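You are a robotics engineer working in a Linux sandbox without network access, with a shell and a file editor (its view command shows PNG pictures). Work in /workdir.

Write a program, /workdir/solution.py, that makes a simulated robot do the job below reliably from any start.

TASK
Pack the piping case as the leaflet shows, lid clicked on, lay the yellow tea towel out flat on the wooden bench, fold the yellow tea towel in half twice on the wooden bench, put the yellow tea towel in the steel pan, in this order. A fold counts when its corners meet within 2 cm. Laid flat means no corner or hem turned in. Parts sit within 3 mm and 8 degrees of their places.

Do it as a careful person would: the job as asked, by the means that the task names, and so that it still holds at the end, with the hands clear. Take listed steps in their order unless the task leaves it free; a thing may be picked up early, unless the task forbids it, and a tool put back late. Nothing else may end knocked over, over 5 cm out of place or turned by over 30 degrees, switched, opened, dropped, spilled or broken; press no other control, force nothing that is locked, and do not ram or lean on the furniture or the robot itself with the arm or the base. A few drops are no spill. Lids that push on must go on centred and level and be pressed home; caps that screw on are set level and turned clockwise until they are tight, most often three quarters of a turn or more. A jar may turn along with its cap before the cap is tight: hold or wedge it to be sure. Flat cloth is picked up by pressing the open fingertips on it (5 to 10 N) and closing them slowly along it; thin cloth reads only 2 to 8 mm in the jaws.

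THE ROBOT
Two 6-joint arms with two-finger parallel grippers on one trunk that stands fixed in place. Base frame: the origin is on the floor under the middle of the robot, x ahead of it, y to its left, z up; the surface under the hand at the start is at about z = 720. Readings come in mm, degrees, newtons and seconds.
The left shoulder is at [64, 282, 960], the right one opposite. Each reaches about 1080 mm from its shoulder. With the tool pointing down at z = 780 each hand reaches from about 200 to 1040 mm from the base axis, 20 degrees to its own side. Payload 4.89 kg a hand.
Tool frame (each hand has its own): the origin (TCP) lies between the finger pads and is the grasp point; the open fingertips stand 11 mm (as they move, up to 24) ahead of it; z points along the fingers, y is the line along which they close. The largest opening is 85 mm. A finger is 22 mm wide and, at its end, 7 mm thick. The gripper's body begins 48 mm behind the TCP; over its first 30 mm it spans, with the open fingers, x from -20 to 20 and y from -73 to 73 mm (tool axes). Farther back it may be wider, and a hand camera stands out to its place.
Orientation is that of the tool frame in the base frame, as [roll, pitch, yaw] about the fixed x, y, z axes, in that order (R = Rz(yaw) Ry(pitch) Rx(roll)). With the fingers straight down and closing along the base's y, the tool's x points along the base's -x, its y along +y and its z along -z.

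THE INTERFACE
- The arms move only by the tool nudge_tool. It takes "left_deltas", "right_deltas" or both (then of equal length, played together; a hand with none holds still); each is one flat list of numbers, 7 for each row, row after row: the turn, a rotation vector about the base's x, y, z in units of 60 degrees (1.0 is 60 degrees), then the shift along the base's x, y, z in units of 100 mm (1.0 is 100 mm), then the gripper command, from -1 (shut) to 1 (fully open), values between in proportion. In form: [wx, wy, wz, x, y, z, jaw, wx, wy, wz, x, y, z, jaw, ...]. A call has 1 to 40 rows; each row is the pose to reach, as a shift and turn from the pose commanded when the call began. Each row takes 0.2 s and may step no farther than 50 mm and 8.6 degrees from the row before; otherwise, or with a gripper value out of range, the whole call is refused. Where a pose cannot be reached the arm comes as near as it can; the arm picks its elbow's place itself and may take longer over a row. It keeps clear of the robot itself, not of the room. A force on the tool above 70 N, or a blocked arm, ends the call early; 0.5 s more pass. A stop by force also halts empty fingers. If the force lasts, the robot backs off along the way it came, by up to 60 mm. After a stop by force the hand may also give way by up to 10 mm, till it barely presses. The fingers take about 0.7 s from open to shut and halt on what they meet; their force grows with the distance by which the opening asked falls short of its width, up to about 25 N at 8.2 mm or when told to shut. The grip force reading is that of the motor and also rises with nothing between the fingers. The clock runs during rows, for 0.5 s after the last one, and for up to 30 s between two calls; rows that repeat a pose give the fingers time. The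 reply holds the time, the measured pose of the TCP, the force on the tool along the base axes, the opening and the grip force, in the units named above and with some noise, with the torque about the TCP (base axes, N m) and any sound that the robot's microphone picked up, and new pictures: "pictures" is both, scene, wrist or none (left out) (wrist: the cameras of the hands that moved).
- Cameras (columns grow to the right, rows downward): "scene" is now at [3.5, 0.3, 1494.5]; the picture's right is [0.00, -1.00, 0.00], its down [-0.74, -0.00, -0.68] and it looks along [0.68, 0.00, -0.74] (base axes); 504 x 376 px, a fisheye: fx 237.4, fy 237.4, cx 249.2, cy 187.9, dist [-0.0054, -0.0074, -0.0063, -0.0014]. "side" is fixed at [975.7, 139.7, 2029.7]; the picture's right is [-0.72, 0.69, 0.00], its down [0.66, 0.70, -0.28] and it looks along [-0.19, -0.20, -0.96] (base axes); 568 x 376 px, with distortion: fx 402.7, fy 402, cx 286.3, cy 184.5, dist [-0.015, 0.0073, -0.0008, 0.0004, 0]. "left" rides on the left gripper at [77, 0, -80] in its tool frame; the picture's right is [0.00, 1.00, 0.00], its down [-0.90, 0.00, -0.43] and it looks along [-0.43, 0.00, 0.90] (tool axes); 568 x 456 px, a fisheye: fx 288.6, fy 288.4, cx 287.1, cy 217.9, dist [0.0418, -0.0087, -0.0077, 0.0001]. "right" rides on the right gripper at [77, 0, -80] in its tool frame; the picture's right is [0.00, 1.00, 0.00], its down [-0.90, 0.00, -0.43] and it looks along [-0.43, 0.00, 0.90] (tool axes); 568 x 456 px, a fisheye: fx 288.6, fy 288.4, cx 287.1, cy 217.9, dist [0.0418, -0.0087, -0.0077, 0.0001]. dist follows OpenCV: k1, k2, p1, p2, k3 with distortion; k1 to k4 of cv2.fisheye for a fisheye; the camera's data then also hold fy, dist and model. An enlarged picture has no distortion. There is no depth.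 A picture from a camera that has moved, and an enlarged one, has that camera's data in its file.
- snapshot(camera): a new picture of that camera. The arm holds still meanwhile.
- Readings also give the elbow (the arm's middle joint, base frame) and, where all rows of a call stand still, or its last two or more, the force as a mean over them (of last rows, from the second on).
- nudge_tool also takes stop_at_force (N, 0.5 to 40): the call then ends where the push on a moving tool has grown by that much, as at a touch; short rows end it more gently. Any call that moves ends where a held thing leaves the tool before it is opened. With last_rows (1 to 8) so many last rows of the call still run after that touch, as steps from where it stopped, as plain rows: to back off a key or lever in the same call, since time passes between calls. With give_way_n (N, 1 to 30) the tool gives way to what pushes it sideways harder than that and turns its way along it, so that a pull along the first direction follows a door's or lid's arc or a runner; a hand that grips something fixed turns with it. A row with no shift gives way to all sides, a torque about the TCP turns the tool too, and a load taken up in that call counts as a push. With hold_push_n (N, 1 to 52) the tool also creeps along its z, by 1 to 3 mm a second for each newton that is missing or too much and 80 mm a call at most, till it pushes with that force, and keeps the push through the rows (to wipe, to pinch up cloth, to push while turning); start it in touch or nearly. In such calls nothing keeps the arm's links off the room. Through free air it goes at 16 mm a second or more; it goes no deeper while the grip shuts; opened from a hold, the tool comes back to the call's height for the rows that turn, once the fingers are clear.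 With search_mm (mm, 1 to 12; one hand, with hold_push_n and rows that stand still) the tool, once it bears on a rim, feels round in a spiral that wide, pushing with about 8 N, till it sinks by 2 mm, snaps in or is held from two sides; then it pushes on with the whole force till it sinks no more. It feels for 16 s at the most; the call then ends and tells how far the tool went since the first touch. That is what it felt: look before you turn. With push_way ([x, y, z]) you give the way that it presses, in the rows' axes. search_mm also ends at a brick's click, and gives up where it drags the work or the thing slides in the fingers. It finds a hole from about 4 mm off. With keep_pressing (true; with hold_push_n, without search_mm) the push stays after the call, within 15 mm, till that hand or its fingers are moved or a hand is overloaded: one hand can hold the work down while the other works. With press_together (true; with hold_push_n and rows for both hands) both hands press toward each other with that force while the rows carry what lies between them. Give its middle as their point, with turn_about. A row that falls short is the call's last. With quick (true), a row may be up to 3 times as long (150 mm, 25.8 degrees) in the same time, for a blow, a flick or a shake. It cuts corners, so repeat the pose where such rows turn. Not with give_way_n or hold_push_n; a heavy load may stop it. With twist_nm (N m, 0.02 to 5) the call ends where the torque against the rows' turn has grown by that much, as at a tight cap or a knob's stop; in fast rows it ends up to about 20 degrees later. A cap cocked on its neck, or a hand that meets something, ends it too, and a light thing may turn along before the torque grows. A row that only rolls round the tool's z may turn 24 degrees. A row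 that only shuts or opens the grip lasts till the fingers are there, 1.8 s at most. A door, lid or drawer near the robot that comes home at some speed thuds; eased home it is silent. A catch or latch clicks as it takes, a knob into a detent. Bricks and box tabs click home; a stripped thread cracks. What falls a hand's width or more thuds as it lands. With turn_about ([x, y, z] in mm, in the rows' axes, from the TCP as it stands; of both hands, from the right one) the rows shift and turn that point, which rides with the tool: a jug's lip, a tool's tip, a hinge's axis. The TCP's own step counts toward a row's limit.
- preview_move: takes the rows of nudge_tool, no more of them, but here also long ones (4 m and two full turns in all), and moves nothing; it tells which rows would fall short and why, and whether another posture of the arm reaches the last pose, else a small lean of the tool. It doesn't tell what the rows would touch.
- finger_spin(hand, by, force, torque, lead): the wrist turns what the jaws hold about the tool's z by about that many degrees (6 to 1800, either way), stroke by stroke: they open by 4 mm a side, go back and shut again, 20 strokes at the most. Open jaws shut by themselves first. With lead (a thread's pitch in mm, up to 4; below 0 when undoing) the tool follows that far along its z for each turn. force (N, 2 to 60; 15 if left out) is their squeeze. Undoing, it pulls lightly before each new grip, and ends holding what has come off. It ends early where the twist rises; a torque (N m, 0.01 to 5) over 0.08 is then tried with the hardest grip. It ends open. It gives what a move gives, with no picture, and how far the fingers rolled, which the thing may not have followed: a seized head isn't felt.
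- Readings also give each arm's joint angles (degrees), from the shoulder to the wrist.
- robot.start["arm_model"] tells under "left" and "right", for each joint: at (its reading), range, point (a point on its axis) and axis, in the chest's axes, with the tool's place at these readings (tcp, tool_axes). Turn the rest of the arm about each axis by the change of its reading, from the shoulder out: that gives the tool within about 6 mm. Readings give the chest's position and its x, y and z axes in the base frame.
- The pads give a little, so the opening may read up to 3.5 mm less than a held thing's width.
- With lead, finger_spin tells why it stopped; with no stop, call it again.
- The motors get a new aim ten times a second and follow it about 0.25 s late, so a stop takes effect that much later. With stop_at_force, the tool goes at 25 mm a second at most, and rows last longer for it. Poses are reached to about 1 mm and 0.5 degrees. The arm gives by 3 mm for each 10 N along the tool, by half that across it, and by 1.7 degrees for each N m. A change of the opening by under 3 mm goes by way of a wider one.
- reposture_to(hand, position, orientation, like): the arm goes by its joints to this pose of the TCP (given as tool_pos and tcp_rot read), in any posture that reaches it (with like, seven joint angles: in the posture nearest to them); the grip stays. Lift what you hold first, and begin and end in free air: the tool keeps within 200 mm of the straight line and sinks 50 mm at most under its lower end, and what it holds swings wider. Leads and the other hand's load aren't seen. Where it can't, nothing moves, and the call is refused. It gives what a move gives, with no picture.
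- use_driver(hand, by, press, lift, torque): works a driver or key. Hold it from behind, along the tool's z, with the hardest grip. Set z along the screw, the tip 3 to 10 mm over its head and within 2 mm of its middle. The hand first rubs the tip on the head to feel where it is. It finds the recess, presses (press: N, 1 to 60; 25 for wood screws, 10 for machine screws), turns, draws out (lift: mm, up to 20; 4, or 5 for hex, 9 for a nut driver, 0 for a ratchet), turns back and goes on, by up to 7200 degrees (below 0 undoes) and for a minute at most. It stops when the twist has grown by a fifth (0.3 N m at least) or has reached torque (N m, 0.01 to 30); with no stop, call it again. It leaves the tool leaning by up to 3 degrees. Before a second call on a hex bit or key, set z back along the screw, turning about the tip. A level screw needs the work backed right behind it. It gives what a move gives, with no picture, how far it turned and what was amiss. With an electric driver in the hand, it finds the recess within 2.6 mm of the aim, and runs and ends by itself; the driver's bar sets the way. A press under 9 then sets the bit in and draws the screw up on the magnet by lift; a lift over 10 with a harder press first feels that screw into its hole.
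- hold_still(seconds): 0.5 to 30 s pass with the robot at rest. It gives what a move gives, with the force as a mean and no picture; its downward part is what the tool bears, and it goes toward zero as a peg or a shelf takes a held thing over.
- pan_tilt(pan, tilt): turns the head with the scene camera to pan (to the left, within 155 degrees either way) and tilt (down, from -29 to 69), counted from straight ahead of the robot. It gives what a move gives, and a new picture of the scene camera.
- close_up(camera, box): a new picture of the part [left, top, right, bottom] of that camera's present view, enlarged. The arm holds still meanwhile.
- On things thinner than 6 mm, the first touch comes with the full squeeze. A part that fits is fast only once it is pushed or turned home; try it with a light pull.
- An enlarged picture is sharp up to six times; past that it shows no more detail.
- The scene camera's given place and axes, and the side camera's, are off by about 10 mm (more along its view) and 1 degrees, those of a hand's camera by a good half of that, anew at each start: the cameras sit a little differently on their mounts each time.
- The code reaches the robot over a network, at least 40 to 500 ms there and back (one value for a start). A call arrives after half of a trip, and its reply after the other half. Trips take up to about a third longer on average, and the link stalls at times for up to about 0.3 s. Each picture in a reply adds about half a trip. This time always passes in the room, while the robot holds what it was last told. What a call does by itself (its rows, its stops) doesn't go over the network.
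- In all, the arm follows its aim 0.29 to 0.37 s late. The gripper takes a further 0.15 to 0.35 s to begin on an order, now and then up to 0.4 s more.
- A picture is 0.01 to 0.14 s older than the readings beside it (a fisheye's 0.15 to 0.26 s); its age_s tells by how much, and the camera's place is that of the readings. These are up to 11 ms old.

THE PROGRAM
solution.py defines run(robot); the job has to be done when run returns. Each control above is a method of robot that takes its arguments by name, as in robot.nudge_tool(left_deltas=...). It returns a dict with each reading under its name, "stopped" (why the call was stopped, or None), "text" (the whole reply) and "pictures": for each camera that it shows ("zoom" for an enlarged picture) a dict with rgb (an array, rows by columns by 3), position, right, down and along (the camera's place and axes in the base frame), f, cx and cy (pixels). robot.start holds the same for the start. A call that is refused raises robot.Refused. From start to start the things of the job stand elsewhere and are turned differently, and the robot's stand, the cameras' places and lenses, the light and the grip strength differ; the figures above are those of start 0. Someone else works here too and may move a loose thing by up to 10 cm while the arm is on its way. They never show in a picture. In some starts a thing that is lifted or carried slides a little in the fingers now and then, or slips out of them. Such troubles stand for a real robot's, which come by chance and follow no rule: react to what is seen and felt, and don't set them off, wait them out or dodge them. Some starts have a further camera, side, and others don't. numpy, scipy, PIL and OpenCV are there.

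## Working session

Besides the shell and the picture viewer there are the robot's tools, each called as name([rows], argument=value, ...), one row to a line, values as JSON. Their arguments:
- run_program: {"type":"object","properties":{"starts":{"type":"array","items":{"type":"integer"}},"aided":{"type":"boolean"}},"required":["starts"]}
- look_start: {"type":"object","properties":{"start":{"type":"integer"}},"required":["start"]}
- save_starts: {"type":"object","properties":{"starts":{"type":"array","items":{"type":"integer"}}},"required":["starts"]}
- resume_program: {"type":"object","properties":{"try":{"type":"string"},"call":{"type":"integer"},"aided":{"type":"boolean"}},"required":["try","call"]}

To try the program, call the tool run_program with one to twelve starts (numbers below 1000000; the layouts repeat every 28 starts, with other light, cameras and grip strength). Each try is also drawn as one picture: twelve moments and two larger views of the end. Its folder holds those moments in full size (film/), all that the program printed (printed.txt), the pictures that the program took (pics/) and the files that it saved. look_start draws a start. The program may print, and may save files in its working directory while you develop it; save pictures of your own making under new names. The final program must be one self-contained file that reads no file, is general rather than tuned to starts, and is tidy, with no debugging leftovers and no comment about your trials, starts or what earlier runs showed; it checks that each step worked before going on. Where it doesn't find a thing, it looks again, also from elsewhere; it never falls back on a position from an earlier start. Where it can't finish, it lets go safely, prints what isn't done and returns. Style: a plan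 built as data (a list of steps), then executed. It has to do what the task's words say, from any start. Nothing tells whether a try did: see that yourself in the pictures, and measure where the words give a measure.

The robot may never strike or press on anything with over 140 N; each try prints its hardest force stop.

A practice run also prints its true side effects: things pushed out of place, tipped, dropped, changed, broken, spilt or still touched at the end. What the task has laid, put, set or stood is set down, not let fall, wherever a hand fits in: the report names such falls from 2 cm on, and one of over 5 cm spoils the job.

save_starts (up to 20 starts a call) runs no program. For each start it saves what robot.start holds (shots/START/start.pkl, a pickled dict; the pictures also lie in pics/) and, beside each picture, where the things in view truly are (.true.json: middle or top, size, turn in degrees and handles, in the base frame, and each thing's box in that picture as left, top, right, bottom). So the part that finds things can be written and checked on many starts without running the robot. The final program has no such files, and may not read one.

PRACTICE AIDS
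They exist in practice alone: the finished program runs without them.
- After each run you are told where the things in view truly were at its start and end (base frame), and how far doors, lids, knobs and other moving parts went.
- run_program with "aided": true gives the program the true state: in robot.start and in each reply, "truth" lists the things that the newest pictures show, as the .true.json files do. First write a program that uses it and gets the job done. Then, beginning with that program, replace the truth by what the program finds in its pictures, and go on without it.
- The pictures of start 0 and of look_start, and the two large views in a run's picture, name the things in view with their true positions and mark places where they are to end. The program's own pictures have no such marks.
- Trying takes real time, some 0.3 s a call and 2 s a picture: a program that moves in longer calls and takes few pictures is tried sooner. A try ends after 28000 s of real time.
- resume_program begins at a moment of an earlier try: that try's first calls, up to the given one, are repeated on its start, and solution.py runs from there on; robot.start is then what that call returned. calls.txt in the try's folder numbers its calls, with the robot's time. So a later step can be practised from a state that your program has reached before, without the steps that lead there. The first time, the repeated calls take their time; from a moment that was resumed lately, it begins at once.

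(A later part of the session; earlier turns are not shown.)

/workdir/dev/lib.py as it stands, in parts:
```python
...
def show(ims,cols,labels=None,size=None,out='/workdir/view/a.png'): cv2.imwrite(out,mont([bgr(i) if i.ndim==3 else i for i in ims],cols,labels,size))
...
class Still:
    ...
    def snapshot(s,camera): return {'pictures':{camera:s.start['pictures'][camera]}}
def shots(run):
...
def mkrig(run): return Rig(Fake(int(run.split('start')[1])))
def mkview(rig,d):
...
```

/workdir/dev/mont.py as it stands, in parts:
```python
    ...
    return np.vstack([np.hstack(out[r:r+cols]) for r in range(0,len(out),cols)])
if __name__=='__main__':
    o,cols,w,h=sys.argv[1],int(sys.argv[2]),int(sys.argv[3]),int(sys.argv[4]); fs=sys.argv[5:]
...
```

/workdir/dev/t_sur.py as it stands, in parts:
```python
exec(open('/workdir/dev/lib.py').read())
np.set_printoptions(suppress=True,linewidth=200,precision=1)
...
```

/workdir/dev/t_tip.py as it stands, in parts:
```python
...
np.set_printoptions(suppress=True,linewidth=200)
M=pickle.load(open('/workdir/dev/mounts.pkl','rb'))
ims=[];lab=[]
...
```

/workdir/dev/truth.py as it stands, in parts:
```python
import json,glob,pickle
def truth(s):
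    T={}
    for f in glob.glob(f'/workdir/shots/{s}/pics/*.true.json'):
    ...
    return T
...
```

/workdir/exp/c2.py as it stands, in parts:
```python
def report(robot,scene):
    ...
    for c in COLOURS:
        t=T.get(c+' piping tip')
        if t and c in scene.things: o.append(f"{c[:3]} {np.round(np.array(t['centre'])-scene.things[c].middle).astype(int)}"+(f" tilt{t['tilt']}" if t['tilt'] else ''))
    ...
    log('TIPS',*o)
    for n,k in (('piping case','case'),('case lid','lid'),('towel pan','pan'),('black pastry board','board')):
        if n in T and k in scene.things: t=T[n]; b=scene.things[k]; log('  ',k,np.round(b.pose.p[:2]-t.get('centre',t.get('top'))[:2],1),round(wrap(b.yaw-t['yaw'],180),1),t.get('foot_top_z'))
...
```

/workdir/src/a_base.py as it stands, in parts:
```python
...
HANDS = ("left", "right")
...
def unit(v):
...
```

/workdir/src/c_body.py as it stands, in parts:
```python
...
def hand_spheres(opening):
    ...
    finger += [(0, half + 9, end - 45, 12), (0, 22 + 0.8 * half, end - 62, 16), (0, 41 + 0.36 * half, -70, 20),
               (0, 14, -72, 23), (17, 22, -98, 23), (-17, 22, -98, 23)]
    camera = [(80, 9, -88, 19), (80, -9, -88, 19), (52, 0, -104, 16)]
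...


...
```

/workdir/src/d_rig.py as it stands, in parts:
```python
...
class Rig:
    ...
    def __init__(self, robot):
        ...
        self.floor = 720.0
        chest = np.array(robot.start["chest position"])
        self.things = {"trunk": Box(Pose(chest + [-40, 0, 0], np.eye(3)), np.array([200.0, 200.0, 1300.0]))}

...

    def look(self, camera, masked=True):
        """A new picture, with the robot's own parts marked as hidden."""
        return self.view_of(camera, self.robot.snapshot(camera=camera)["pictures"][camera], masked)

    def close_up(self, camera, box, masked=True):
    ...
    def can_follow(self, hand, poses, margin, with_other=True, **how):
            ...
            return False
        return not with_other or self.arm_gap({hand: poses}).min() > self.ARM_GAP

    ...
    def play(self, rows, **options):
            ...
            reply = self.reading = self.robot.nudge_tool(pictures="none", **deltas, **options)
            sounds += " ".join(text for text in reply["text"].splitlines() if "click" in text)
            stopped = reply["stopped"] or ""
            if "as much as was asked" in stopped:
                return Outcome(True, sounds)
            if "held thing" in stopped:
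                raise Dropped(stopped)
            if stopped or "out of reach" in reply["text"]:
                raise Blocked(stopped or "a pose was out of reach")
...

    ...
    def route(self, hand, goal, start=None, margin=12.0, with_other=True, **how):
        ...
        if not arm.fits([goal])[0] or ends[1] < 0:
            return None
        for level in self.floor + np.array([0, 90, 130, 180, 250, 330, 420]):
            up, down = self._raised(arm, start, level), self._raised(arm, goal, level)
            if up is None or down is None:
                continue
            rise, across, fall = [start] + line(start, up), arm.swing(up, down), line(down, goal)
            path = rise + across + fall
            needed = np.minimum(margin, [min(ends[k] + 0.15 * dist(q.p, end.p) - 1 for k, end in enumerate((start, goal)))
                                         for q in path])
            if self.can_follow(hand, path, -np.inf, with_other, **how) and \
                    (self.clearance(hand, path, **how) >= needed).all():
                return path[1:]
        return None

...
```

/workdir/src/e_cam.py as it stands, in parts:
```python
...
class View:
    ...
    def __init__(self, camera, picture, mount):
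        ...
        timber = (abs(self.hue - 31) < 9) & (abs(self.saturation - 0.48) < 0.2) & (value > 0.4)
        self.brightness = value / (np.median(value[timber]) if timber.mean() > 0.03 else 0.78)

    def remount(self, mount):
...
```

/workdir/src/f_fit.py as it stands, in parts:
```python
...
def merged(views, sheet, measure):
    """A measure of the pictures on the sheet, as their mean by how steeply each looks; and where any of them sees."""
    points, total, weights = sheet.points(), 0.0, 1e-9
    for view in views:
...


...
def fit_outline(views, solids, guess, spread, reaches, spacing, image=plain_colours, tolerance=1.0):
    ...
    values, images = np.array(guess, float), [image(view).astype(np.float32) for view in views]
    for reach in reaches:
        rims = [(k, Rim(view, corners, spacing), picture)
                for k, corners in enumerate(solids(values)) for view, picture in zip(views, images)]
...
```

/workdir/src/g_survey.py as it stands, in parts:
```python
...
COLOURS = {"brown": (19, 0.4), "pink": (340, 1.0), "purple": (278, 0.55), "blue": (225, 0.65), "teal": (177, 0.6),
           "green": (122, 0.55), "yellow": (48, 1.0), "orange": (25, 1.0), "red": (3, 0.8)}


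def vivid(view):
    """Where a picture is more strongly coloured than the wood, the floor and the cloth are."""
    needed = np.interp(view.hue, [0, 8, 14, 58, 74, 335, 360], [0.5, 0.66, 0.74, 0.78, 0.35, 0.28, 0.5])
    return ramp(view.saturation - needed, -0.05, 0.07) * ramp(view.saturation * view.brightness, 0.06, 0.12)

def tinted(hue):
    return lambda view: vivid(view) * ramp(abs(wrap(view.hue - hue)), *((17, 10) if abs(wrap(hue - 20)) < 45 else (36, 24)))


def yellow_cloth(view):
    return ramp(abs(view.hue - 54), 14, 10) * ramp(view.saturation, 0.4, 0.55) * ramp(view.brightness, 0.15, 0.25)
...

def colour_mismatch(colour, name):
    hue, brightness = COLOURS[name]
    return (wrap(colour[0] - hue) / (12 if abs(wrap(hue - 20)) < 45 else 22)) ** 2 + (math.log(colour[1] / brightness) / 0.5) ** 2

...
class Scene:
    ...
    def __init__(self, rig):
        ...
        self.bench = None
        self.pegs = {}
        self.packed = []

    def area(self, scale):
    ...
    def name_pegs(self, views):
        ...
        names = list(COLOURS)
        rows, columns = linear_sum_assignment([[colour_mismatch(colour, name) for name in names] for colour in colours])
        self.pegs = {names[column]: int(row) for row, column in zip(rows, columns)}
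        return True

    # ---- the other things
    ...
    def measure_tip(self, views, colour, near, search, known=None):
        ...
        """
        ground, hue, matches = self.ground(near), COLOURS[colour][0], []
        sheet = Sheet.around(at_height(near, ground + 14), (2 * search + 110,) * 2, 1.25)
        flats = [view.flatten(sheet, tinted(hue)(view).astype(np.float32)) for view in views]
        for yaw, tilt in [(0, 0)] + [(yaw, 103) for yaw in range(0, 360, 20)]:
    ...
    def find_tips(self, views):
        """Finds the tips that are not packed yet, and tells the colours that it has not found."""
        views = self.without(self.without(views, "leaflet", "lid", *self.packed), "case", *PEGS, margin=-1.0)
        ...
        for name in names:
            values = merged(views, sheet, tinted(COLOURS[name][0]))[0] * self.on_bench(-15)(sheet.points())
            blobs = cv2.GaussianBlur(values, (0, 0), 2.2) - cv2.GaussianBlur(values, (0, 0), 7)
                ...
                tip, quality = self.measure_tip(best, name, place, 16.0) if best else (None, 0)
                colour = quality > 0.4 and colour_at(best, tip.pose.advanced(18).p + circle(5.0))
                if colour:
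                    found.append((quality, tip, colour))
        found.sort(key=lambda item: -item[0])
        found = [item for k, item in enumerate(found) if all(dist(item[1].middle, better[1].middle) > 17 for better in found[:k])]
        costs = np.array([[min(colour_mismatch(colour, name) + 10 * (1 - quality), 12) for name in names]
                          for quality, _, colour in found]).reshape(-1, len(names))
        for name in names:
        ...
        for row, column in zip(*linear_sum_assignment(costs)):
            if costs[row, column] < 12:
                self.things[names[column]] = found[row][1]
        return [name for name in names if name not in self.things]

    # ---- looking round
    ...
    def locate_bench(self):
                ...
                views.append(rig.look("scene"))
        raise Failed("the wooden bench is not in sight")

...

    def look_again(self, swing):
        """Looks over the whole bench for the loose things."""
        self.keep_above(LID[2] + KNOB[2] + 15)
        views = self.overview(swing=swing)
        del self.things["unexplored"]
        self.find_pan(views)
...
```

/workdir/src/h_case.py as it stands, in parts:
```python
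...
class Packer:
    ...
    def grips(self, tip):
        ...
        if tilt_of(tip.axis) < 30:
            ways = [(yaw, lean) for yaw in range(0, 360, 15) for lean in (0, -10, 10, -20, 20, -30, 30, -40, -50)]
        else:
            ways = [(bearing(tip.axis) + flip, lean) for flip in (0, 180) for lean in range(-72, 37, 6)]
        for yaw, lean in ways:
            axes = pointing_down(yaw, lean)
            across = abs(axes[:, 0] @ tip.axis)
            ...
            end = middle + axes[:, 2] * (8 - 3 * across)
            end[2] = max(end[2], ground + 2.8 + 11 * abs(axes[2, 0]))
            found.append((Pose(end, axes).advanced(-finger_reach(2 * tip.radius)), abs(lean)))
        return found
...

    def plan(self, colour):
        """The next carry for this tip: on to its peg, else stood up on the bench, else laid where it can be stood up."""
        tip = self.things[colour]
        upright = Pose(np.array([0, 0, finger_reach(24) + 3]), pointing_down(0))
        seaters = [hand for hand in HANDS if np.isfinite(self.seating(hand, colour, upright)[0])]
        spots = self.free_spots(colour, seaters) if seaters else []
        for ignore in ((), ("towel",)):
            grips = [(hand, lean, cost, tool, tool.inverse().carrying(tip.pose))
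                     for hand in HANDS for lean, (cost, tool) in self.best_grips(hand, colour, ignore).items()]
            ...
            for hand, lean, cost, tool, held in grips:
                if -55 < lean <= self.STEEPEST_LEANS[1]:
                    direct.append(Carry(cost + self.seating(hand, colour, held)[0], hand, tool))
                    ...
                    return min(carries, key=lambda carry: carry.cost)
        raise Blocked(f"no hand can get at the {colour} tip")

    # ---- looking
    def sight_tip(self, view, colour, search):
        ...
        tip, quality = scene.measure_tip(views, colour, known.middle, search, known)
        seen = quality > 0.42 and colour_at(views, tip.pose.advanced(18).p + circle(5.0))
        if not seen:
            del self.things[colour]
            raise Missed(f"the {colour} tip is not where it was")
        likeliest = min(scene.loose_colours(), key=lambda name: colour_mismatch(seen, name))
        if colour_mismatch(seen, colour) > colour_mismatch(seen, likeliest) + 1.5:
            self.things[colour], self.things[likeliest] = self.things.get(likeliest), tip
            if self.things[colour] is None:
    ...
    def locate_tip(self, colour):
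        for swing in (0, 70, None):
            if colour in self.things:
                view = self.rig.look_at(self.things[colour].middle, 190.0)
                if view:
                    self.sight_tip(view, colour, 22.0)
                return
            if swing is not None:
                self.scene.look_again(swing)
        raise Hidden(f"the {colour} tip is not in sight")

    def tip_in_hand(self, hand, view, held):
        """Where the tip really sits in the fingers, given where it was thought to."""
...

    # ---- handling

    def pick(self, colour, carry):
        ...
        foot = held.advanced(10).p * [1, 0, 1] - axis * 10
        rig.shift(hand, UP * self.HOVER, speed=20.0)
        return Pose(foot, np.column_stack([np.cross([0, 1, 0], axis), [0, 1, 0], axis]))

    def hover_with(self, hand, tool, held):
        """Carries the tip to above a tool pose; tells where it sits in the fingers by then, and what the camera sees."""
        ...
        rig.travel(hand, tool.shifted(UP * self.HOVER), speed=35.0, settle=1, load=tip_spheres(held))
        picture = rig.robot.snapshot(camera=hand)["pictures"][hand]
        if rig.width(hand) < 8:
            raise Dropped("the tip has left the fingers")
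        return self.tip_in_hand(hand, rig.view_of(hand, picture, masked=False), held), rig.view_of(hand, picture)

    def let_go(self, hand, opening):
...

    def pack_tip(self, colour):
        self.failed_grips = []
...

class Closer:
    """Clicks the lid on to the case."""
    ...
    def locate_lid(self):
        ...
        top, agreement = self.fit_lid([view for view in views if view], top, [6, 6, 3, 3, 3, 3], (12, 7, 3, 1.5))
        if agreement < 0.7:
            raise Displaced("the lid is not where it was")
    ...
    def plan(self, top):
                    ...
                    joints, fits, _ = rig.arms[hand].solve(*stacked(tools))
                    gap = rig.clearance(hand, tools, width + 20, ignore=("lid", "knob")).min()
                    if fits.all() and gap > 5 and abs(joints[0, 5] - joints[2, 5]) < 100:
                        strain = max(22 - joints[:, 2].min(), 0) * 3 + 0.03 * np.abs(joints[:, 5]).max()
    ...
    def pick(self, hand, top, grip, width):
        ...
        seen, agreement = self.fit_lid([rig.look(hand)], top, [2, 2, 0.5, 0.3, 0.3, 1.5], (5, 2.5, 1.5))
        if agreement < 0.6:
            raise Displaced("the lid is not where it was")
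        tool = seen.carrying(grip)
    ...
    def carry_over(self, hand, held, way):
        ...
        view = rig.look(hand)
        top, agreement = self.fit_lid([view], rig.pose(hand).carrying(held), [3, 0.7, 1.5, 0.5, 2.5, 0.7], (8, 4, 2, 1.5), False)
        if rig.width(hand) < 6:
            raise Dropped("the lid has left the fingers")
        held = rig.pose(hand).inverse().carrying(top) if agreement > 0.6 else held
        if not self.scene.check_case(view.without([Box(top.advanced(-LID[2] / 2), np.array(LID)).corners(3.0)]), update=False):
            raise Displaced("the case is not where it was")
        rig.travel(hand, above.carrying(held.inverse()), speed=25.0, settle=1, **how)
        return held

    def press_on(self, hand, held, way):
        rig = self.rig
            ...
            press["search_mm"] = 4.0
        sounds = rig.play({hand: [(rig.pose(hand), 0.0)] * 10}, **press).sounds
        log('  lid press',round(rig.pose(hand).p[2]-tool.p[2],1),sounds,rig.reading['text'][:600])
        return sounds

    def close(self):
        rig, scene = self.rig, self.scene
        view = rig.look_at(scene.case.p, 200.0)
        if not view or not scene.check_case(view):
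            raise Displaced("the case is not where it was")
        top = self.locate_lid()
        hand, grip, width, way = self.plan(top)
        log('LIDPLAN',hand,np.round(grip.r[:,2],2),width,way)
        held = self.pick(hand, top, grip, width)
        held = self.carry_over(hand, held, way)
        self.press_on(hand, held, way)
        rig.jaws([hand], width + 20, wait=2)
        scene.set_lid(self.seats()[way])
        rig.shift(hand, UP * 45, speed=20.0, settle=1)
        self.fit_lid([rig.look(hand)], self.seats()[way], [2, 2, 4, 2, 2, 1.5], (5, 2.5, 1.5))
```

```bash
cd /workdir && python - <<'E'
def sub(path,a,b,cnt=1):
    s=open(path).read(); assert s.count(a)>=1,(path,a); open(path,'w').write(s.replace(a,b,cnt))
sub('src/g_survey.py','[0, 8, 14, 58, 74, 335, 360], [0.5, 0.66, 0.74, 0.78, 0.35, 0.28, 0.5]','[0, 8, 14, 58, 74, 290, 320, 340, 360], [0.45, 0.62, 0.7, 0.74, 0.3, 0.26, 0.15, 0.19, 0.45]')
sub('src/f_fit.py','points, total, weights = sheet.points(), 0.0, 1e-9','points, total, weights = sheet.points(), np.zeros(sheet.shape), np.full(sheet.shape, 1e-9)')
sub('src/d_rig.py','''        return not with_other or self.arm_gap({hand: poses}).min() > self.ARM_GAP''','''        gaps = self.arm_gap({hand: poses}) if with_other else [np.inf] * 2
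        return min(gaps) > min(self.ARM_GAP, gaps[0] - 2) and gaps[-1] > self.ARM_GAP''')
sub('src/d_rig.py','''            sounds += " ".join(text for text in reply["text"].splitlines() if "click" in text)
            stopped = reply["stopped"] or ""
            if "as much as was asked" in stopped:
                return Outcome(True, sounds)
            if "held thing" in stopped:
                raise Dropped(stopped)
''','''            sounds += str(reply.get("heard", ""))
            stopped = reply["stopped"] or ""
            if "held thing" in stopped:
                raise Dropped(stopped)
            if "as much as was asked" in stopped or (stopped and "search_mm" in options):
                return Outcome(True, sounds)
''')
E
cat > dev/t_tips.py <<'E'
# offline: survey from logged pictures; usage: t_tips.py run...
exec(open('/workdir/dev/lib.py').read())
def log(*a): pass
def survey(run):
    S=[d for d in shots(run) if d['tag'] in('survey','') and d['cam'] in HANDS]; rig=mkrig(run); sc=Scene(rig)
    T={}
    for d in S: T.update(d['truth'])
    if run.startswith('010'): rig.mounts.update(pickle.load(open('/workdir/dev/mounts.pkl','rb'))[int(run.split('start')[1])])
    else: rig.mounts.update(eval([l for l in open(f'/workdir/runs/{run}/log.txt') if l.startswith('mounts')][0][7:].replace('array','np.array')))
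    V=[mkview(rig,d) for d in S]; b=T['wooden bench']; sc.bench=Box.standing(b['top'],b['yaw']-90,BENCH,719)
    O=V[:6]; sc.refine_bench(O); sc.find_case(O); c=T['piping case']; sc.set_case([*c['centre'][:2],sc.things['case'].yaw+wrap(c['yaw']-sc.things['case'].yaw,180)])
    sc.name_pegs(V[6:] or V); sc.find_pan(O); sc.find_leaflet(O); sc.find_lid(O); sc.find_heap(O); sc.find_board(O)
    return rig,sc,O,T
if __name__=='__main__':
  for run in sys.argv[1:]:
    rig,sc,O,T=survey(run); t=time.time(); sc.find_tips(O); o=[]
    for c in COLOURS:
        q=T.get(c+' piping tip')
        if c not in sc.things: o.append(c+(' MISSING' if q else ' hidden'))
        elif not q: o.append(c+' FALSE')
        elif dist(q['centre'],sc.things[c].middle)>9: o.append(f"{c} off {np.round(np.array(q['centre'])-sc.things[c].middle)}")
    print(run,round(time.time()-t,1),*o,flush=True)
E
python -c "
import pickle;m=pickle.load(open('/workdir/dev/mounts.pkl','rb'));print(list(m)[:3],m[list(m)[0]])"; ls runs | grep -E "^01[012]" | xargs -P2 -n11 python dev/t_tips.py 2>&1 | tail -24
```

```text
[(0, 'left'), (1, 'left'), (2, 'left')] [-6.77039517 -1.00530032 -6.43313349  0.21392157  0.54862112 -0.13005385]
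Traceback (most recent call last):
  File "/workdir/dev/t_tips.py", line 16, in <module>
    rig,sc,O,T=survey(run); t=time.time(); sc.find_tips(O); o=[]
               ~~~~~~^^^^^
  File "/workdir/dev/t_tips.py", line 8, in survey
    if run.startswith('010'): rig.mounts.update(pickle.load(open('/workdir/dev/mounts.pkl','rb'))[int(run.split('start')[1])])
                                                ~~~~~~~~~~~~~~~~~~~~~~~~~~~~~~~~~~~~~~~~~~~~~~~~~^^^^^^^^^^^^^^^^^^^^^^^^^^^^
KeyError: 9
Traceback (most recent call last):
  File "/workdir/dev/t_tips.py", line 16, in <module>
    rig,sc,O,T=survey(run); t=time.time(); sc.find_tips(O); o=[]
               ~~~~~~^^^^^
  File "/workdir/dev/t_tips.py", line 8, in survey
    if run.startswith('010'): rig.mounts.update(pickle.load(open('/workdir/dev/mounts.pkl','rb'))[int(run.split('start')[1])])
                                                ~~~~~~~~~~~~~~~~~~~~~~~~~~~~~~~~~~~~~~~~~~~~~~~~~^^^^^^^^^^^^^^^^^^^^^^^^^^^^
KeyError: 0
```

```bash
cd /workdir && sed -i "s|rig.mounts.update(pickle.load(open('/workdir/dev/mounts.pkl','rb'))\[int(run.split('start')\[1\])\])|rig.mounts.update({k[1]:v for k,v in pickle.load(open('/workdir/dev/mounts.pkl','rb')).items() if k[0]==int(run.split('start')[1])})|" dev/t_tips.py; ls runs | grep -E "^01[012]" | xargs -P2 -n11 python dev/t_tips.py 2>&1 | tail -24
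```

```text
Traceback (most recent call last):
  File "/workdir/dev/t_tips.py", line 16, in <module>
    rig,sc,O,T=survey(run); t=time.time(); sc.find_tips(O); o=[]
               ~~~~~~^^^^^
  File "/workdir/dev/t_tips.py", line 10, in survey
    V=[mkview(rig,d) for d in S]; b=T['wooden bench']; sc.bench=Box.standing(b['top'],b['yaw']-90,BENCH,719)
                                    ~^^^^^^^^^^^^^^^^
KeyError: 'wooden bench'
Traceback (most recent call last):
  File "/workdir/dev/t_tips.py", line 16, in <module>
    rig,sc,O,T=survey(run); t=time.time(); sc.find_tips(O); o=[]
               ~~~~~~^^^^^
  File "/workdir/dev/t_tips.py", line 10, in survey
    V=[mkview(rig,d) for d in S]; b=T['wooden bench']; sc.bench=Box.standing(b['top'],b['yaw']-90,BENCH,719)
                                    ~^^^^^^^^^^^^^^^^
KeyError: 'wooden bench'
```

```bash
cd /workdir && python - <<'E'
s=open('dev/t_tips.py').read()
s=s.replace("    T={}\n","    T=dict(truth(int(run.split('start')[1])%28))\n").replace("for d in S: T.update(d['truth'])","for d in S: T.update(d['truth'] or {})")
open('dev/t_tips.py','w').write(s)
E
python -c "
exec(open('dev/lib.py').read())
print([(d['n'],d['tag'],d['cam']) for d in shots('010_start9')][:16])"; ls runs | grep -E "^01[012]" | xargs -P2 -n11 python dev/t_tips.py 2>&1 | tail -24
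```

```text
[(5, 'scene0', 'scene'), (6, 'scene1', 'scene'), (8, 'survey-330', 'right'), (10, 'survey0', 'right'), (13, 'survey330', 'left'), (15, 'survey0', 'left'), (17, 'case0', 'left'), (18, 'case0', 'zoom'), (20, 'case70', 'left'), (22, 'case-70', 'left'), (24, 'lid', 'left'), (25, 'lid', 'zoom'), (27, 'teal', 'left'), (28, 'teal', 'zoom'), (30, 'purple', 'left'), (32, 'brown', 'left')]
    rig,sc,O,T=survey(run); t=time.time(); sc.find_tips(O); o=[]
               ~~~~~~^^^^^
  File "/workdir/dev/t_tips.py", line 11, in survey
    O=V[:6]; sc.refine_bench(O); sc.find_case(O); c=T['piping case']; sc.set_case([*c['centre'][:2],sc.things['case'].yaw+wrap(c['yaw']-sc.things['case'].yaw,180)])
             ~~~~~~~~~~~~~~~^^^
  File "/workdir/src/g_survey.py", line 152, in refine_bench
    fit = fit_outline(views, solid, [*self.bench.pose.p[:2], self.bench.yaw], np.array([30.0, 30.0, 3.0]),
                      (50, 25, 12, 7), 25.0, wood)
  File "/workdir/src/f_fit.py", line 141, in fit_outline
    close = np.concatenate([(abs(rim.misses(parts[k])) < tolerance + rim.noise) * rim.weights for k, rim, _ in rims])
ValueError: need at least one array to concatenate
Traceback (most recent call last):
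  File "/workdir/dev/t_tips.py", line 16, in <module>
    rig,sc,O,T=survey(run); t=time.time(); sc.find_tips(O); o=[]
               ~~~~~~^^^^^
  File "/workdir/dev/t_tips.py", line 11, in survey
    O=V[:6]; sc.refine_bench(O); sc.find_case(O); c=T['piping case']; sc.set_case([*c['centre'][:2],sc.things['case'].yaw+wrap(c['yaw']-sc.things['case'].yaw,180)])
             ~~~~~~~~~~~~~~~^^^
  File "/workdir/src/g_survey.py", line 152, in refine_bench
    fit = fit_outline(views, solid, [*self.bench.pose.p[:2], self.bench.yaw], np.array([30.0, 30.0, 3.0]),
  File "/workdir/src/f_fit.py", line 141, in fit_outline
    close = np.concatenate([(abs(rim.misses(parts[k])) < tolerance + rim.noise) * rim.weights for k, rim, _ in rims])
ValueError: need at least one array to concatenate
```

```bash
cd /workdir && python - <<'E'
s=open('dev/t_tips.py').read()
s=s.replace("if d['tag'] in('survey','') and","if d['tag'].startswith(('survey','case')) and").replace("O=V[:6];","n=min(6,sum(d['tag'].startswith('survey') for d in S)); O=V[:n];").replace("V[6:] or V","V[n:] or V")
open('dev/t_tips.py','w').write(s)
s=open('src/f_fit.py').read()
s=s.replace("    for reach in reaches:\n        rims","    if not views:\n        return Fit(values, 0.0, 0.0)\n    for reach in reaches:\n        rims")
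open('src/f_fit.py','w').write(s)
E
ls runs | grep -E "^01[012]" | xargs -P2 -n11 python dev/t_tips.py 2>&1 | tail -24
```

```text
010_start9 4.9
010_start0 5.2 teal off [-8. -5. -1.] orange off [-8. -5. -1.]
010_start1 5.2 green off [ 0. -8.  9.]
011_start0 5.4
010_start11 4.8 teal hidden orange off [57. 17. -1.] red off [-60. -18.  -1.]
011_start22 4.8
010_start18 4.8
011_start8 5.6 teal off [ 6. -7. -1.]
010_start2 4.9 pink MISSING
012_start33 5.4
010_start21 4.4 orange off [-4. 21.  2.]
012_start36 5.4 teal off [ 9. -5. -1.] red off [-9. -4. 10.]
010_start22 4.7
012_start38 5.5 purple off [-7.  7. 10.] red off [-5.  6. 10.]
010_start26 5.3
012_start41 5.3
010_start4 4.4 blue MISSING
012_start46 5.4
010_start7 4.6
012_start49 5.0 orange off [-268.  166.  -10.]
010_start8 5.7 red off [-7.  1. 10.]
```

```bash
cd /workdir && cat > /tmp/v.py <<'E'
sys_argv=None
__name__='x'
exec(open('dev/t_tips.py').read())
ims=[];lab=[]
for run,c in(('010_start11','orange'),('010_start11','red'),('010_start2','pink'),('010_start4','blue'),('012_start49','orange'),('012_start49',None)):
    rig,sc,O,T=survey(run); p=np.array(T[c+' piping tip']['centre']) if c else np.array([364+268,582-166,742.])
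    V=sc.without(sc.without(O,"leaflet","lid"),"case",*PEGS,margin=-1.0)
    for v in sorted(V,key=lambda v:dist(v.pose.p,p)/unit(v.pose.p-p)[2]**3)[:2]:
        q=v.project(p).astype(int); im=v.rgb.copy(); im[v.hidden>0]=(im[v.hidden>0]*0.6).astype(np.uint8)
        im=cv2.copyMakeBorder(im,200,200,200,200,0)[q[1]+200-40:q[1]+200+40,q[0]+200-50:q[0]+200+50]
        if im.shape!=(80,100,3): continue
        ims.append(cv2.resize(im,(400,320),interpolation=cv2.INTER_CUBIC)); px=v.project(p+circle(3.))
        lab.append(f"{run[4:]} {c} h{np.median(v.sample(v.hue,px,nearest=True)):.0f} s{np.median(v.sample(v.saturation,px)):.2f} b{np.median(v.sample(v.brightness,px)):.2f}")
show(ims,4,lab)
E
python /tmp/v.py
```

```text
(no output)
```

View /workdir/view/a.png

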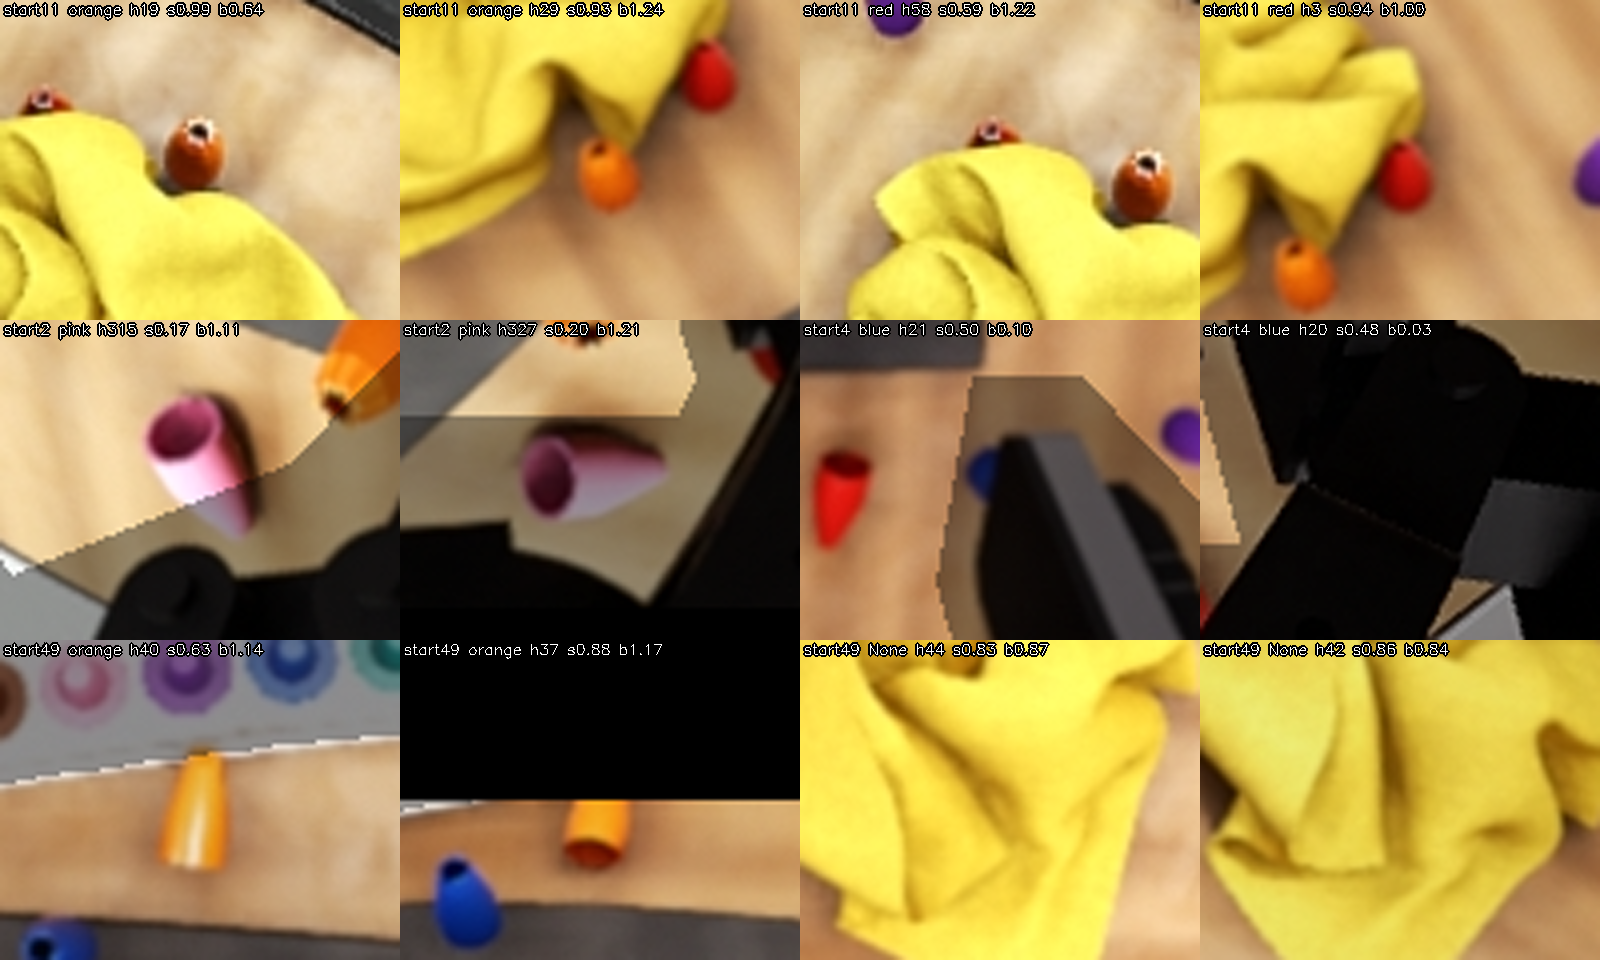

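```bash
cd /workdir && grep -A32 "Dropped" runs/012_start33/log.txt | grep -vE "^#" | cut -c1-150; python - <<'E'
def sub(path,a,b,cnt=1):
    s=open(path).read(); assert s.count(a)>=1,(path,a); open(path,'w').write(s.replace(a,b,cnt))
sub('src/e_cam.py','''        self.brightness = value / (np.median(value[timber]) if timber.mean() > 0.03 else 0.78)
''','''        plenty = timber.mean() > 0.03
        self.brightness = value / (np.median(value[timber]) if plenty else 0.78)
        self.wood_saturation = np.percentile(self.saturation[timber], 80) if plenty else 0.6
''')
sub('src/g_survey.py','''    needed = np.interp(view.hue, [0, 8, 14, 58, 74, 290, 320, 340, 360], [0.45, 0.62, 0.7, 0.74, 0.3, 0.26, 0.15, 0.19, 0.45])
''','''    warm = float(np.clip(view.wood_saturation + 0.13, 0.58, 0.74))
    needed = np.interp(view.hue, [0, 8, 14, 42, 48, 58, 74, 290, 320, 340, 360],
                       [0.45, warm - 0.08, warm, warm, 0.74, 0.74, 0.3, 0.26, 0.15, 0.19, 0.45])
''')
sub('src/g_survey.py','''def tinted(hue):
    return lambda view: vivid(view) * ramp(abs(wrap(view.hue - hue)), *((17, 10) if abs(wrap(hue - 20)) < 45 else (36, 24)))


''','')
sub('src/g_survey.py','''def colour_mismatch(colour, name):
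    hue, brightness = COLOURS[name]
''','''def colour_mismatch(colour, shade):
    hue, brightness = shade
''')
sub('src/g_survey.py','''        self.pegs = {}
''','''        self.pegs = {}
        self.shades = {hand: COLOURS for hand in HANDS}
''')
sub('src/g_survey.py','''        rows, columns = linear_sum_assignment([[colour_mismatch(colour, name) for name in names] for colour in colours])
        self.pegs = {names[column]: int(row) for row, column in zip(rows, columns)}
        return True
''','''        rows, columns = linear_sum_assignment([[colour_mismatch(colour, COLOURS[name]) for name in names] for colour in colours])
        self.pegs = {names[column]: int(row) for row, column in zip(rows, columns)}
        for hand in HANDS:
            own = [view for view in views if view.camera == hand]
            self.shades[hand] = {name: colour_at(own, self.seat(name).p + circle(13.0)) or COLOURS[name] for name in names}
        return True

    def tinted(self, view, colour):
        """Where a picture shows this colour, in shade or as bright as the same camera saw it on the case."""
        off = np.minimum(*(abs(wrap(view.hue - shades[colour][0])) for shades in (COLOURS, self.shades[view.camera])))
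        return (vivid(view) * ramp(off, *((16, 9) if colour in WARM else (36, 24)))).astype(np.float32)

    def mismatches(self, views, tip):
        """How badly the tip's colour in these pictures fits that of each loose tip; None if they do not show it."""
        found = []
        for view in views:
            points = tip.pose.advanced(18).p + circle(5.0)
            seen = colour_at([view], points)
            if seen and np.median(view.sample(vivid(view).astype(np.float32), view.project(points))) > 0.2:
                found.append([min(colour_mismatch(seen, shades[name]) for shades in (COLOURS, self.shades[view.camera]))
                              for name in self.loose_colours()])
        return dict(zip(self.loose_colours(), np.mean(found, 0))) if found else None
''')
sub('src/g_survey.py','''"red": (3, 0.8)}
''','''"red": (3, 0.8)}
WARM = ("brown", "yellow", "orange", "red")
''')
sub('src/g_survey.py','ground, hue, matches = self.ground(near), COLOURS[colour][0], []','ground, matches = self.ground(near), []')
sub('src/g_survey.py','view.flatten(sheet, tinted(hue)(view).astype(np.float32))','view.flatten(sheet, self.tinted(view, colour))')
sub('src/g_survey.py','merged(views, sheet, tinted(COLOURS[name][0]))[0]','merged(views, sheet, lambda view: self.tinted(view, name))[0]')
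sub('src/g_survey.py','''                colour = quality > 0.4 and colour_at(best, tip.pose.advanced(18).p + circle(5.0))
                if colour:
                    found.append((quality, tip, colour))
''','''                mismatches = quality > 0.4 and self.mismatches(best, tip)
                if mismatches:
                    in_the_cloth = name in WARM and self.things["towel"].plan_distance(place) < -15
                    found.append((quality - 0.35 * in_the_cloth, tip, mismatches))
''')
sub('src/g_survey.py','''[[min(colour_mismatch(colour, name) + 10 * (1 - quality), 12) for name in names]
                          for quality, _, colour in found]''','''[[min(mismatches[name] + 10 * (1 - quality), 9) for name in names]
                          for quality, _, mismatches in found]''')
sub('src/g_survey.py','if costs[row, column] < 12:','if costs[row, column] < 9:')
sub('src/g_survey.py','''        """Finds the tips that are not packed yet, and tells the colours that it has not found."""''','''        """Finds the tips that are not packed yet."""''')
sub('src/g_survey.py','''        return [name for name in names if name not in self.things]
''','')
sub('src/g_survey.py','''    def look_again(self, swing):
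        """Looks over the whole bench for the loose things."""
        self.keep_above(LID[2] + KNOB[2] + 15)
        views = self.overview(swing=swing)
''','''    def look_again(self, swing=0.0, closely=False):
        """Looks over the whole bench for the loose things, and if asked from close by round the lid."""
        self.keep_above(LID[2] + KNOB[2] + 15)
        views = self.overview(swing=swing)
        if closely:
            back, left, _ = self.bench.pose.to_local(self.things["lid"].pose.p)
            views += self.overview([(back + b, left + a) for a in (-170, 0, 170) for b in (-250, -60)], 270.0, -swing)
''')
# packer
sub('src/h_case.py','''        seen = quality > 0.42 and colour_at(views, tip.pose.advanced(18).p + circle(5.0))
        if not seen:
            del self.things[colour]
            raise Missed(f"the {colour} tip is not where it was")
        likeliest = min(scene.loose_colours(), key=lambda name: colour_mismatch(seen, name))
        if colour_mismatch(seen, colour) > colour_mismatch(seen, likeliest) + 1.5:
''','''        if quality < 0.42:
            del self.things[colour]
            raise Missed(f"the {colour} tip is not where it was")
        mismatches = scene.mismatches(views, tip) or {colour: 0.0}
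        likeliest = min(mismatches, key=mismatches.get)
        if mismatches[colour] > mismatches[likeliest] + 1.5:
''')
sub('src/h_case.py','''        for swing in (0, 70, None):
            if colour in self.things:
                view = self.rig.look_at(self.things[colour].middle, 190.0)
                if view:
                    self.sight_tip(view, colour, 22.0)
                return
            if swing is not None:
                self.scene.look_again(swing)
        raise Hidden(f"the {colour} tip is not in sight")
''','''        for swing, closely in ((0, False), (70, True)):
            if colour not in self.things:
                self.scene.look_again(swing, closely)
        if colour not in self.things:
            raise Hidden(f"the {colour} tip is not in sight")
        view = self.rig.look_at(self.things[colour].middle, 190.0)
        if view:
            self.sight_tip(view, colour, 24.0)
''')
s=open('src/h_case.py').read()
a=s.index('    def tip_in_hand('); b=s.index('    # ---- handling')
s=s[:a]+'''    def tip_in_hand(self, hand, picture, held, trust):
        """Where the tip sits in the fingers: as thought, unless another place fits the picture better by `trust`."""
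        tool, view = self.rig.pose(hand), self.rig.view_of(hand, picture, masked=False)
        if self.rig.width(hand) < 8:
            raise Dropped("the tip has left the fingers")

        def posed(values):
            axes = rotation([0, values[3], 0]) @ held.r
            return Pose(held.advanced(10).p + values[:3] - axes[:, 2] * 10, axes)

        fits = [fit_outline([view], lambda v: [piping_tip(tool.carrying(posed(v)), v[4]).corners()], [0, 0, 0, 0, 5.3],
                            np.array([2.0 * free, 0.4, 2.0 * free, 2.5 * free, 0.7]), reaches, 1.5, tolerance=0.6)
                for free, reaches in ((0.01, (1.5,)), (1.0, (4, 2, 1.5)), (1.6, (8, 5, 3, 1.5)))]
        log('  inhand',*[(np.round(f.values[:4],1).tolist(),round(f.agreement,2)) for f in fits])
        return posed(fits[int(np.argmax([fits[0].agreement + trust, fits[1].agreement, fits[2].agreement - 0.05]))].values)

    def is_seated(self, view, colour):
        """Whether a close picture shows this tip upright on its peg."""
        seat = self.scene.seat(colour)
        fit = fit_outline([view], lambda v: [piping_tip(Pose(seat.p, rotation([v[0], v[1], 0])), v[2]).corners()[24:]],
                          [0, 0, 5.3], np.array([5.0, 5.0, 0.7]), (3, 1.5), 1.5, tolerance=0.7)
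        log('  seated',colour,np.round(fit.values,1),round(fit.agreement,2),round(fit.coverage,2))
        return fit.agreement > 0.4 and np.hypot(*fit.values[:2]) < 8

'''+s[b:]
s=s.replace('''        rig.shift(hand, UP * self.HOVER, speed=20.0)
        return Pose(foot, np.column_stack([np.cross([0, 1, 0], axis), [0, 1, 0], axis]))
''','''        rig.shift(hand, UP * self.HOVER, speed=20.0)
        held = Pose(foot, np.column_stack([np.cross([0, 1, 0], axis), [0, 1, 0], axis]))
        return self.tip_in_hand(hand, rig.picture(hand), held, 0.03)
''')
s=s.replace('''        picture = rig.robot.snapshot(camera=hand)["pictures"][hand]
        if rig.width(hand) < 8:
            raise Dropped("the tip has left the fingers")
        return self.tip_in_hand(hand, rig.view_of(hand, picture, masked=False), held), rig.view_of(hand, picture)
''','''        picture = rig.picture(hand)
        return self.tip_in_hand(hand, picture, held, 0.2), rig.view_of(hand, picture)
''')
s=s.replace('''            ways = [(yaw, lean) for yaw in range(0, 360, 15) for lean in (0, -10, 10, -20, 20, -30, 30, -40, -50)]
        else:
            ways = [(bearing(tip.axis) + flip, lean) for flip in (0, 180) for lean in range(-72, 37, 6)]
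        for yaw, lean in ways:
''','''            ways = [(yaw, lean, 0) for yaw in range(0, 360, 15) for lean in (0, -10, 10, -20, 20, -30, 30, -40, -50)]
            ways += [(yaw, lean, 9) for yaw, lean, _ in ways if lean <= -30]
        else:
            ways = [(bearing(tip.axis) + flip, lean, 0) for flip in (0, 180) for lean in range(-72, 37, 6)]
        for yaw, lean, higher in ways:
''').replace("end[2] = max(end[2], ground + 2.8 + 11 * abs(axes[2, 0]))","end[2] = max(end[2], ground + 2.8 + 11 * abs(axes[2, 0]) + higher)").replace("advanced(-finger_reach(2 * tip.radius)), abs(lean)))","advanced(-finger_reach(2 * tip.radius)), abs(lean) + 2 * higher))")
s=s.replace('''        raise Blocked(f"no hand can get at the {colour} tip")
''','''        return None

    def plan_clearing(self, colour):
        """A neighbour that keeps the hands from this tip, and the carry that takes it aside."""
        tip = self.things[colour]
        others = [name for name in self.scene.loose_colours() if name != colour and name in self.things]
        for name in sorted(others, key=lambda name: dist(self.things[name].middle, tip.middle)):
            carry = dist(self.things[name].middle, tip.middle) < 110 and self.plan(name, aside_from=tip.middle)
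            if carry:
                return name, carry
        raise Hidden(f"no hand can get at the {colour} tip")
''')
s=s.replace('''    def plan(self, colour):
        """The next carry for this tip: on to its peg, else stood up on the bench, else laid where it can be stood up."""
''','''    def plan(self, colour, aside_from=None):
        """The next carry for this tip: on to its peg, else stood up on the bench, else laid where it can be stood up."""
''').replace('''        spots = self.free_spots(colour, seaters) if seaters else []
''','''        spots = self.free_spots(colour, seaters) if seaters else []
        spots = [spot for spot in spots if aside_from is None or dist(spot, aside_from) > 120]
''').replace("                if -55 < lean <= self.STEEPEST_LEANS[1]:","                if -55 < lean <= self.STEEPEST_LEANS[1] and aside_from is None:")
a=s.index('    def pack_tip('); b=s.index('class Closer')
s=s[:a]+'''    def pack_tip(self, wanted):
        self.failed_grips = []
        for _ in range(10):
            colour, carry, held = wanted, None, None
            try:
                self.locate_tip(colour)
                carry = self.plan(colour)
                if carry is None:
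                    colour, carry = self.plan_clearing(wanted)
                log('PLAN',colour,carry.hand,round(carry.cost),np.round(carry.grip.r[:,2],2),carry.spot,carry.lean)
                held = self.pick(colour, carry)
                if carry.spot is None:
                    return self.put_on_peg(colour, carry.hand, held)
                self.set_down(colour, carry, held)
            except (Missed, Dropped, Blocked) as trouble:
                log('MISSED',repr(trouble))
                if carry:
                    self.back_off(colour, carry, held)
                if isinstance(trouble, (Displaced, Blocked)):
                    self.scene.look_again()
        raise Failed(f"the {wanted} tip is not on its peg")


'''+s[b:]
# lid
s=s.replace("if agreement < 0.7:","if agreement < 0.5:").replace('''        if agreement < 0.6:
            raise Displaced("the lid''','''        if agreement < 0.5:
            raise Displaced("the lid''')
s=s.replace('ignore=("lid", "knob")).min()\n','ignore=("lid", "knob", *COLOURS)).min()\n')
a=s.index("        top, agreement = self.fit_lid([view], rig.pose(hand).carrying(held)"); b=s.index("        if not self.scene.check_case(view.without([Box(top")
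s=s[:a]+'''        if rig.width(hand) < 6:
            raise Dropped("the lid has left the fingers")
        across = abs(held.r[1, 1]) > 0.7
        free = np.array([4, 0.01, 2, 0.01, 3, 0.01] if across else [0.01, 4, 2, 3, 0.01, 0.01])
        top, agreement = self.fit_lid([view], rig.pose(hand).carrying(held), free * 0.01, (1.5,), False)
        slid, better = self.fit_lid([view], top, free, (8, 4, 2, 1.5), False)
        top = slid if better > agreement + 0.12 else top
        held = rig.pose(hand).inverse().carrying(top)
'''+s[b:]
a=s.index("        sounds = rig.play({hand: [(rig.pose(hand), 0.0)] * 10}, **press).sounds")
s=s[:a]+'''        sounds = rig.play({hand: [(rig.pose(hand), 0.0)] * 10}, **press).sounds
        if not sounds and rig.pose(hand).p[2] < tool.p[2] + self.SEAT_DEPTH - 2:
            sounds = rig.play({hand: [(rig.pose(hand), 0.0)] * 15}, hold_push_n=52.0, push_way=[0, 0, -1]).sounds
        log('  lid press',round(rig.pose(hand).p[2]-tool.p[2],1),sounds)
        if not sounds or rig.pose(hand).p[2] > tool.p[2] + 3.5:
            raise Missed("the lid has not clicked home")

    def put_back(self, hand, top, held):
        """Returns the lid to where it was taken from."""
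        rig, how = self.rig, dict(load=self.rim_spheres(held), ignore=("lid", "knob"))
        if rig.width(hand) > 6:
            rig.shift(hand, UP * max(self.seats()[0].p[2] + self.LIFT - rig.pose(hand).carrying(held).p[2], 0), speed=10.0)
            rig.travel(hand, top.shifted(UP * 18).carrying(held.inverse()), speed=25.0, **how)
            rig.move({hand: [top.shifted(UP * -8).carrying(held.inverse())]}, speed=3.0, stop_at_force=4.0)

    def close(self):
        rig, scene = self.rig, self.scene
        for _ in range(5):
            hand = held = trouble = None
            try:
                view = rig.look_at(scene.case.p, 200.0)
                if not view or not scene.check_case(view):
                    raise Displaced("the case is not where it was")
                top = self.locate_lid()
                hand, grip, width, way = self.plan(top)
                log('LIDPLAN',hand,np.round(grip.r[:,2],2),width,way)
                held = self.pick(hand, top, grip, width)
                held = self.carry_over(hand, held, way)
                self.press_on(hand, held, way)
            except (Missed, Dropped, Blocked) as error:
                trouble = error
                log('MISSED',repr(trouble))
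                if held is not None:
                    self.put_back(hand, top, held)
            if hand and rig.pose(hand).p[2] < scene.floor + 170:
                rig.jaws([hand], width + 20, wait=2)
                rig.shift(hand, UP * 45, speed=20.0, settle=1)
            if trouble is None:
                return scene.set_lid(self.seats()[way])
            scene.look_again()
        raise Failed("the lid is not on the case")
'''
open('src/h_case.py','w').write(s)
sub('src/c_body.py','(0, 14, -72, 23), (17, 22, -98, 23), (-17, 22, -98, 23)]','(0, 14, -72, 23), (22, 18, -94, 24), (-22, 18, -94, 24)]')
sub('src/d_rig.py','''    def look(self, camera, masked=True):
        """A new picture, with the robot's own parts marked as hidden."""
        return self.view_of(camera, self.robot.snapshot(camera=camera)["pictures"][camera], masked)
''','''    def picture(self, camera):
        return self.robot.snapshot(camera=camera)["pictures"][camera]

    def look(self, camera):
        """A new picture, with the robot's own parts marked as hidden."""
        return self.view_of(camera, self.picture(camera))
''')
E
ls runs | grep -E "^01[012]" | xargs -P2 -n11 python dev/t_tips.py 2>&1 | tail -24 | grep -E "MISS|off|hidden|FALSE|Err|line"
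```

```text
MISSED Dropped('stopped in row 12 (left hand): the held thing left the tool; the commanded pose is now the measured one')
PLAN purple left 4 [ 0.  0. -1.] None None
010_start0 5.3 teal off [-8. -5. -1.] orange off [-8. -5. -1.]
010_start1 5.3 green off [ 0. -8.  9.]
010_start11 4.8 teal hidden
011_start8 5.8 teal off [ 6. -7. -1.]
010_start2 4.9 pink off [-1. 15. -2.]
012_start33 6.1 pink MISSING
010_start21 4.7 orange off [-4. 21.  2.]
012_start36 5.7 teal off [ 9. -5. -1.] red off [-9. -4. 10.]
012_start38 6.3 purple off [-7.  7. 10.]
010_start4 4.5 blue MISSING
012_start46 6.0 yellow off [ -83. -358.   11.] orange off [ 81. 364. -12.]
010_start8 5.7 pink off [ 9.  3. -1.] red off [-7.  1. 10.]
```

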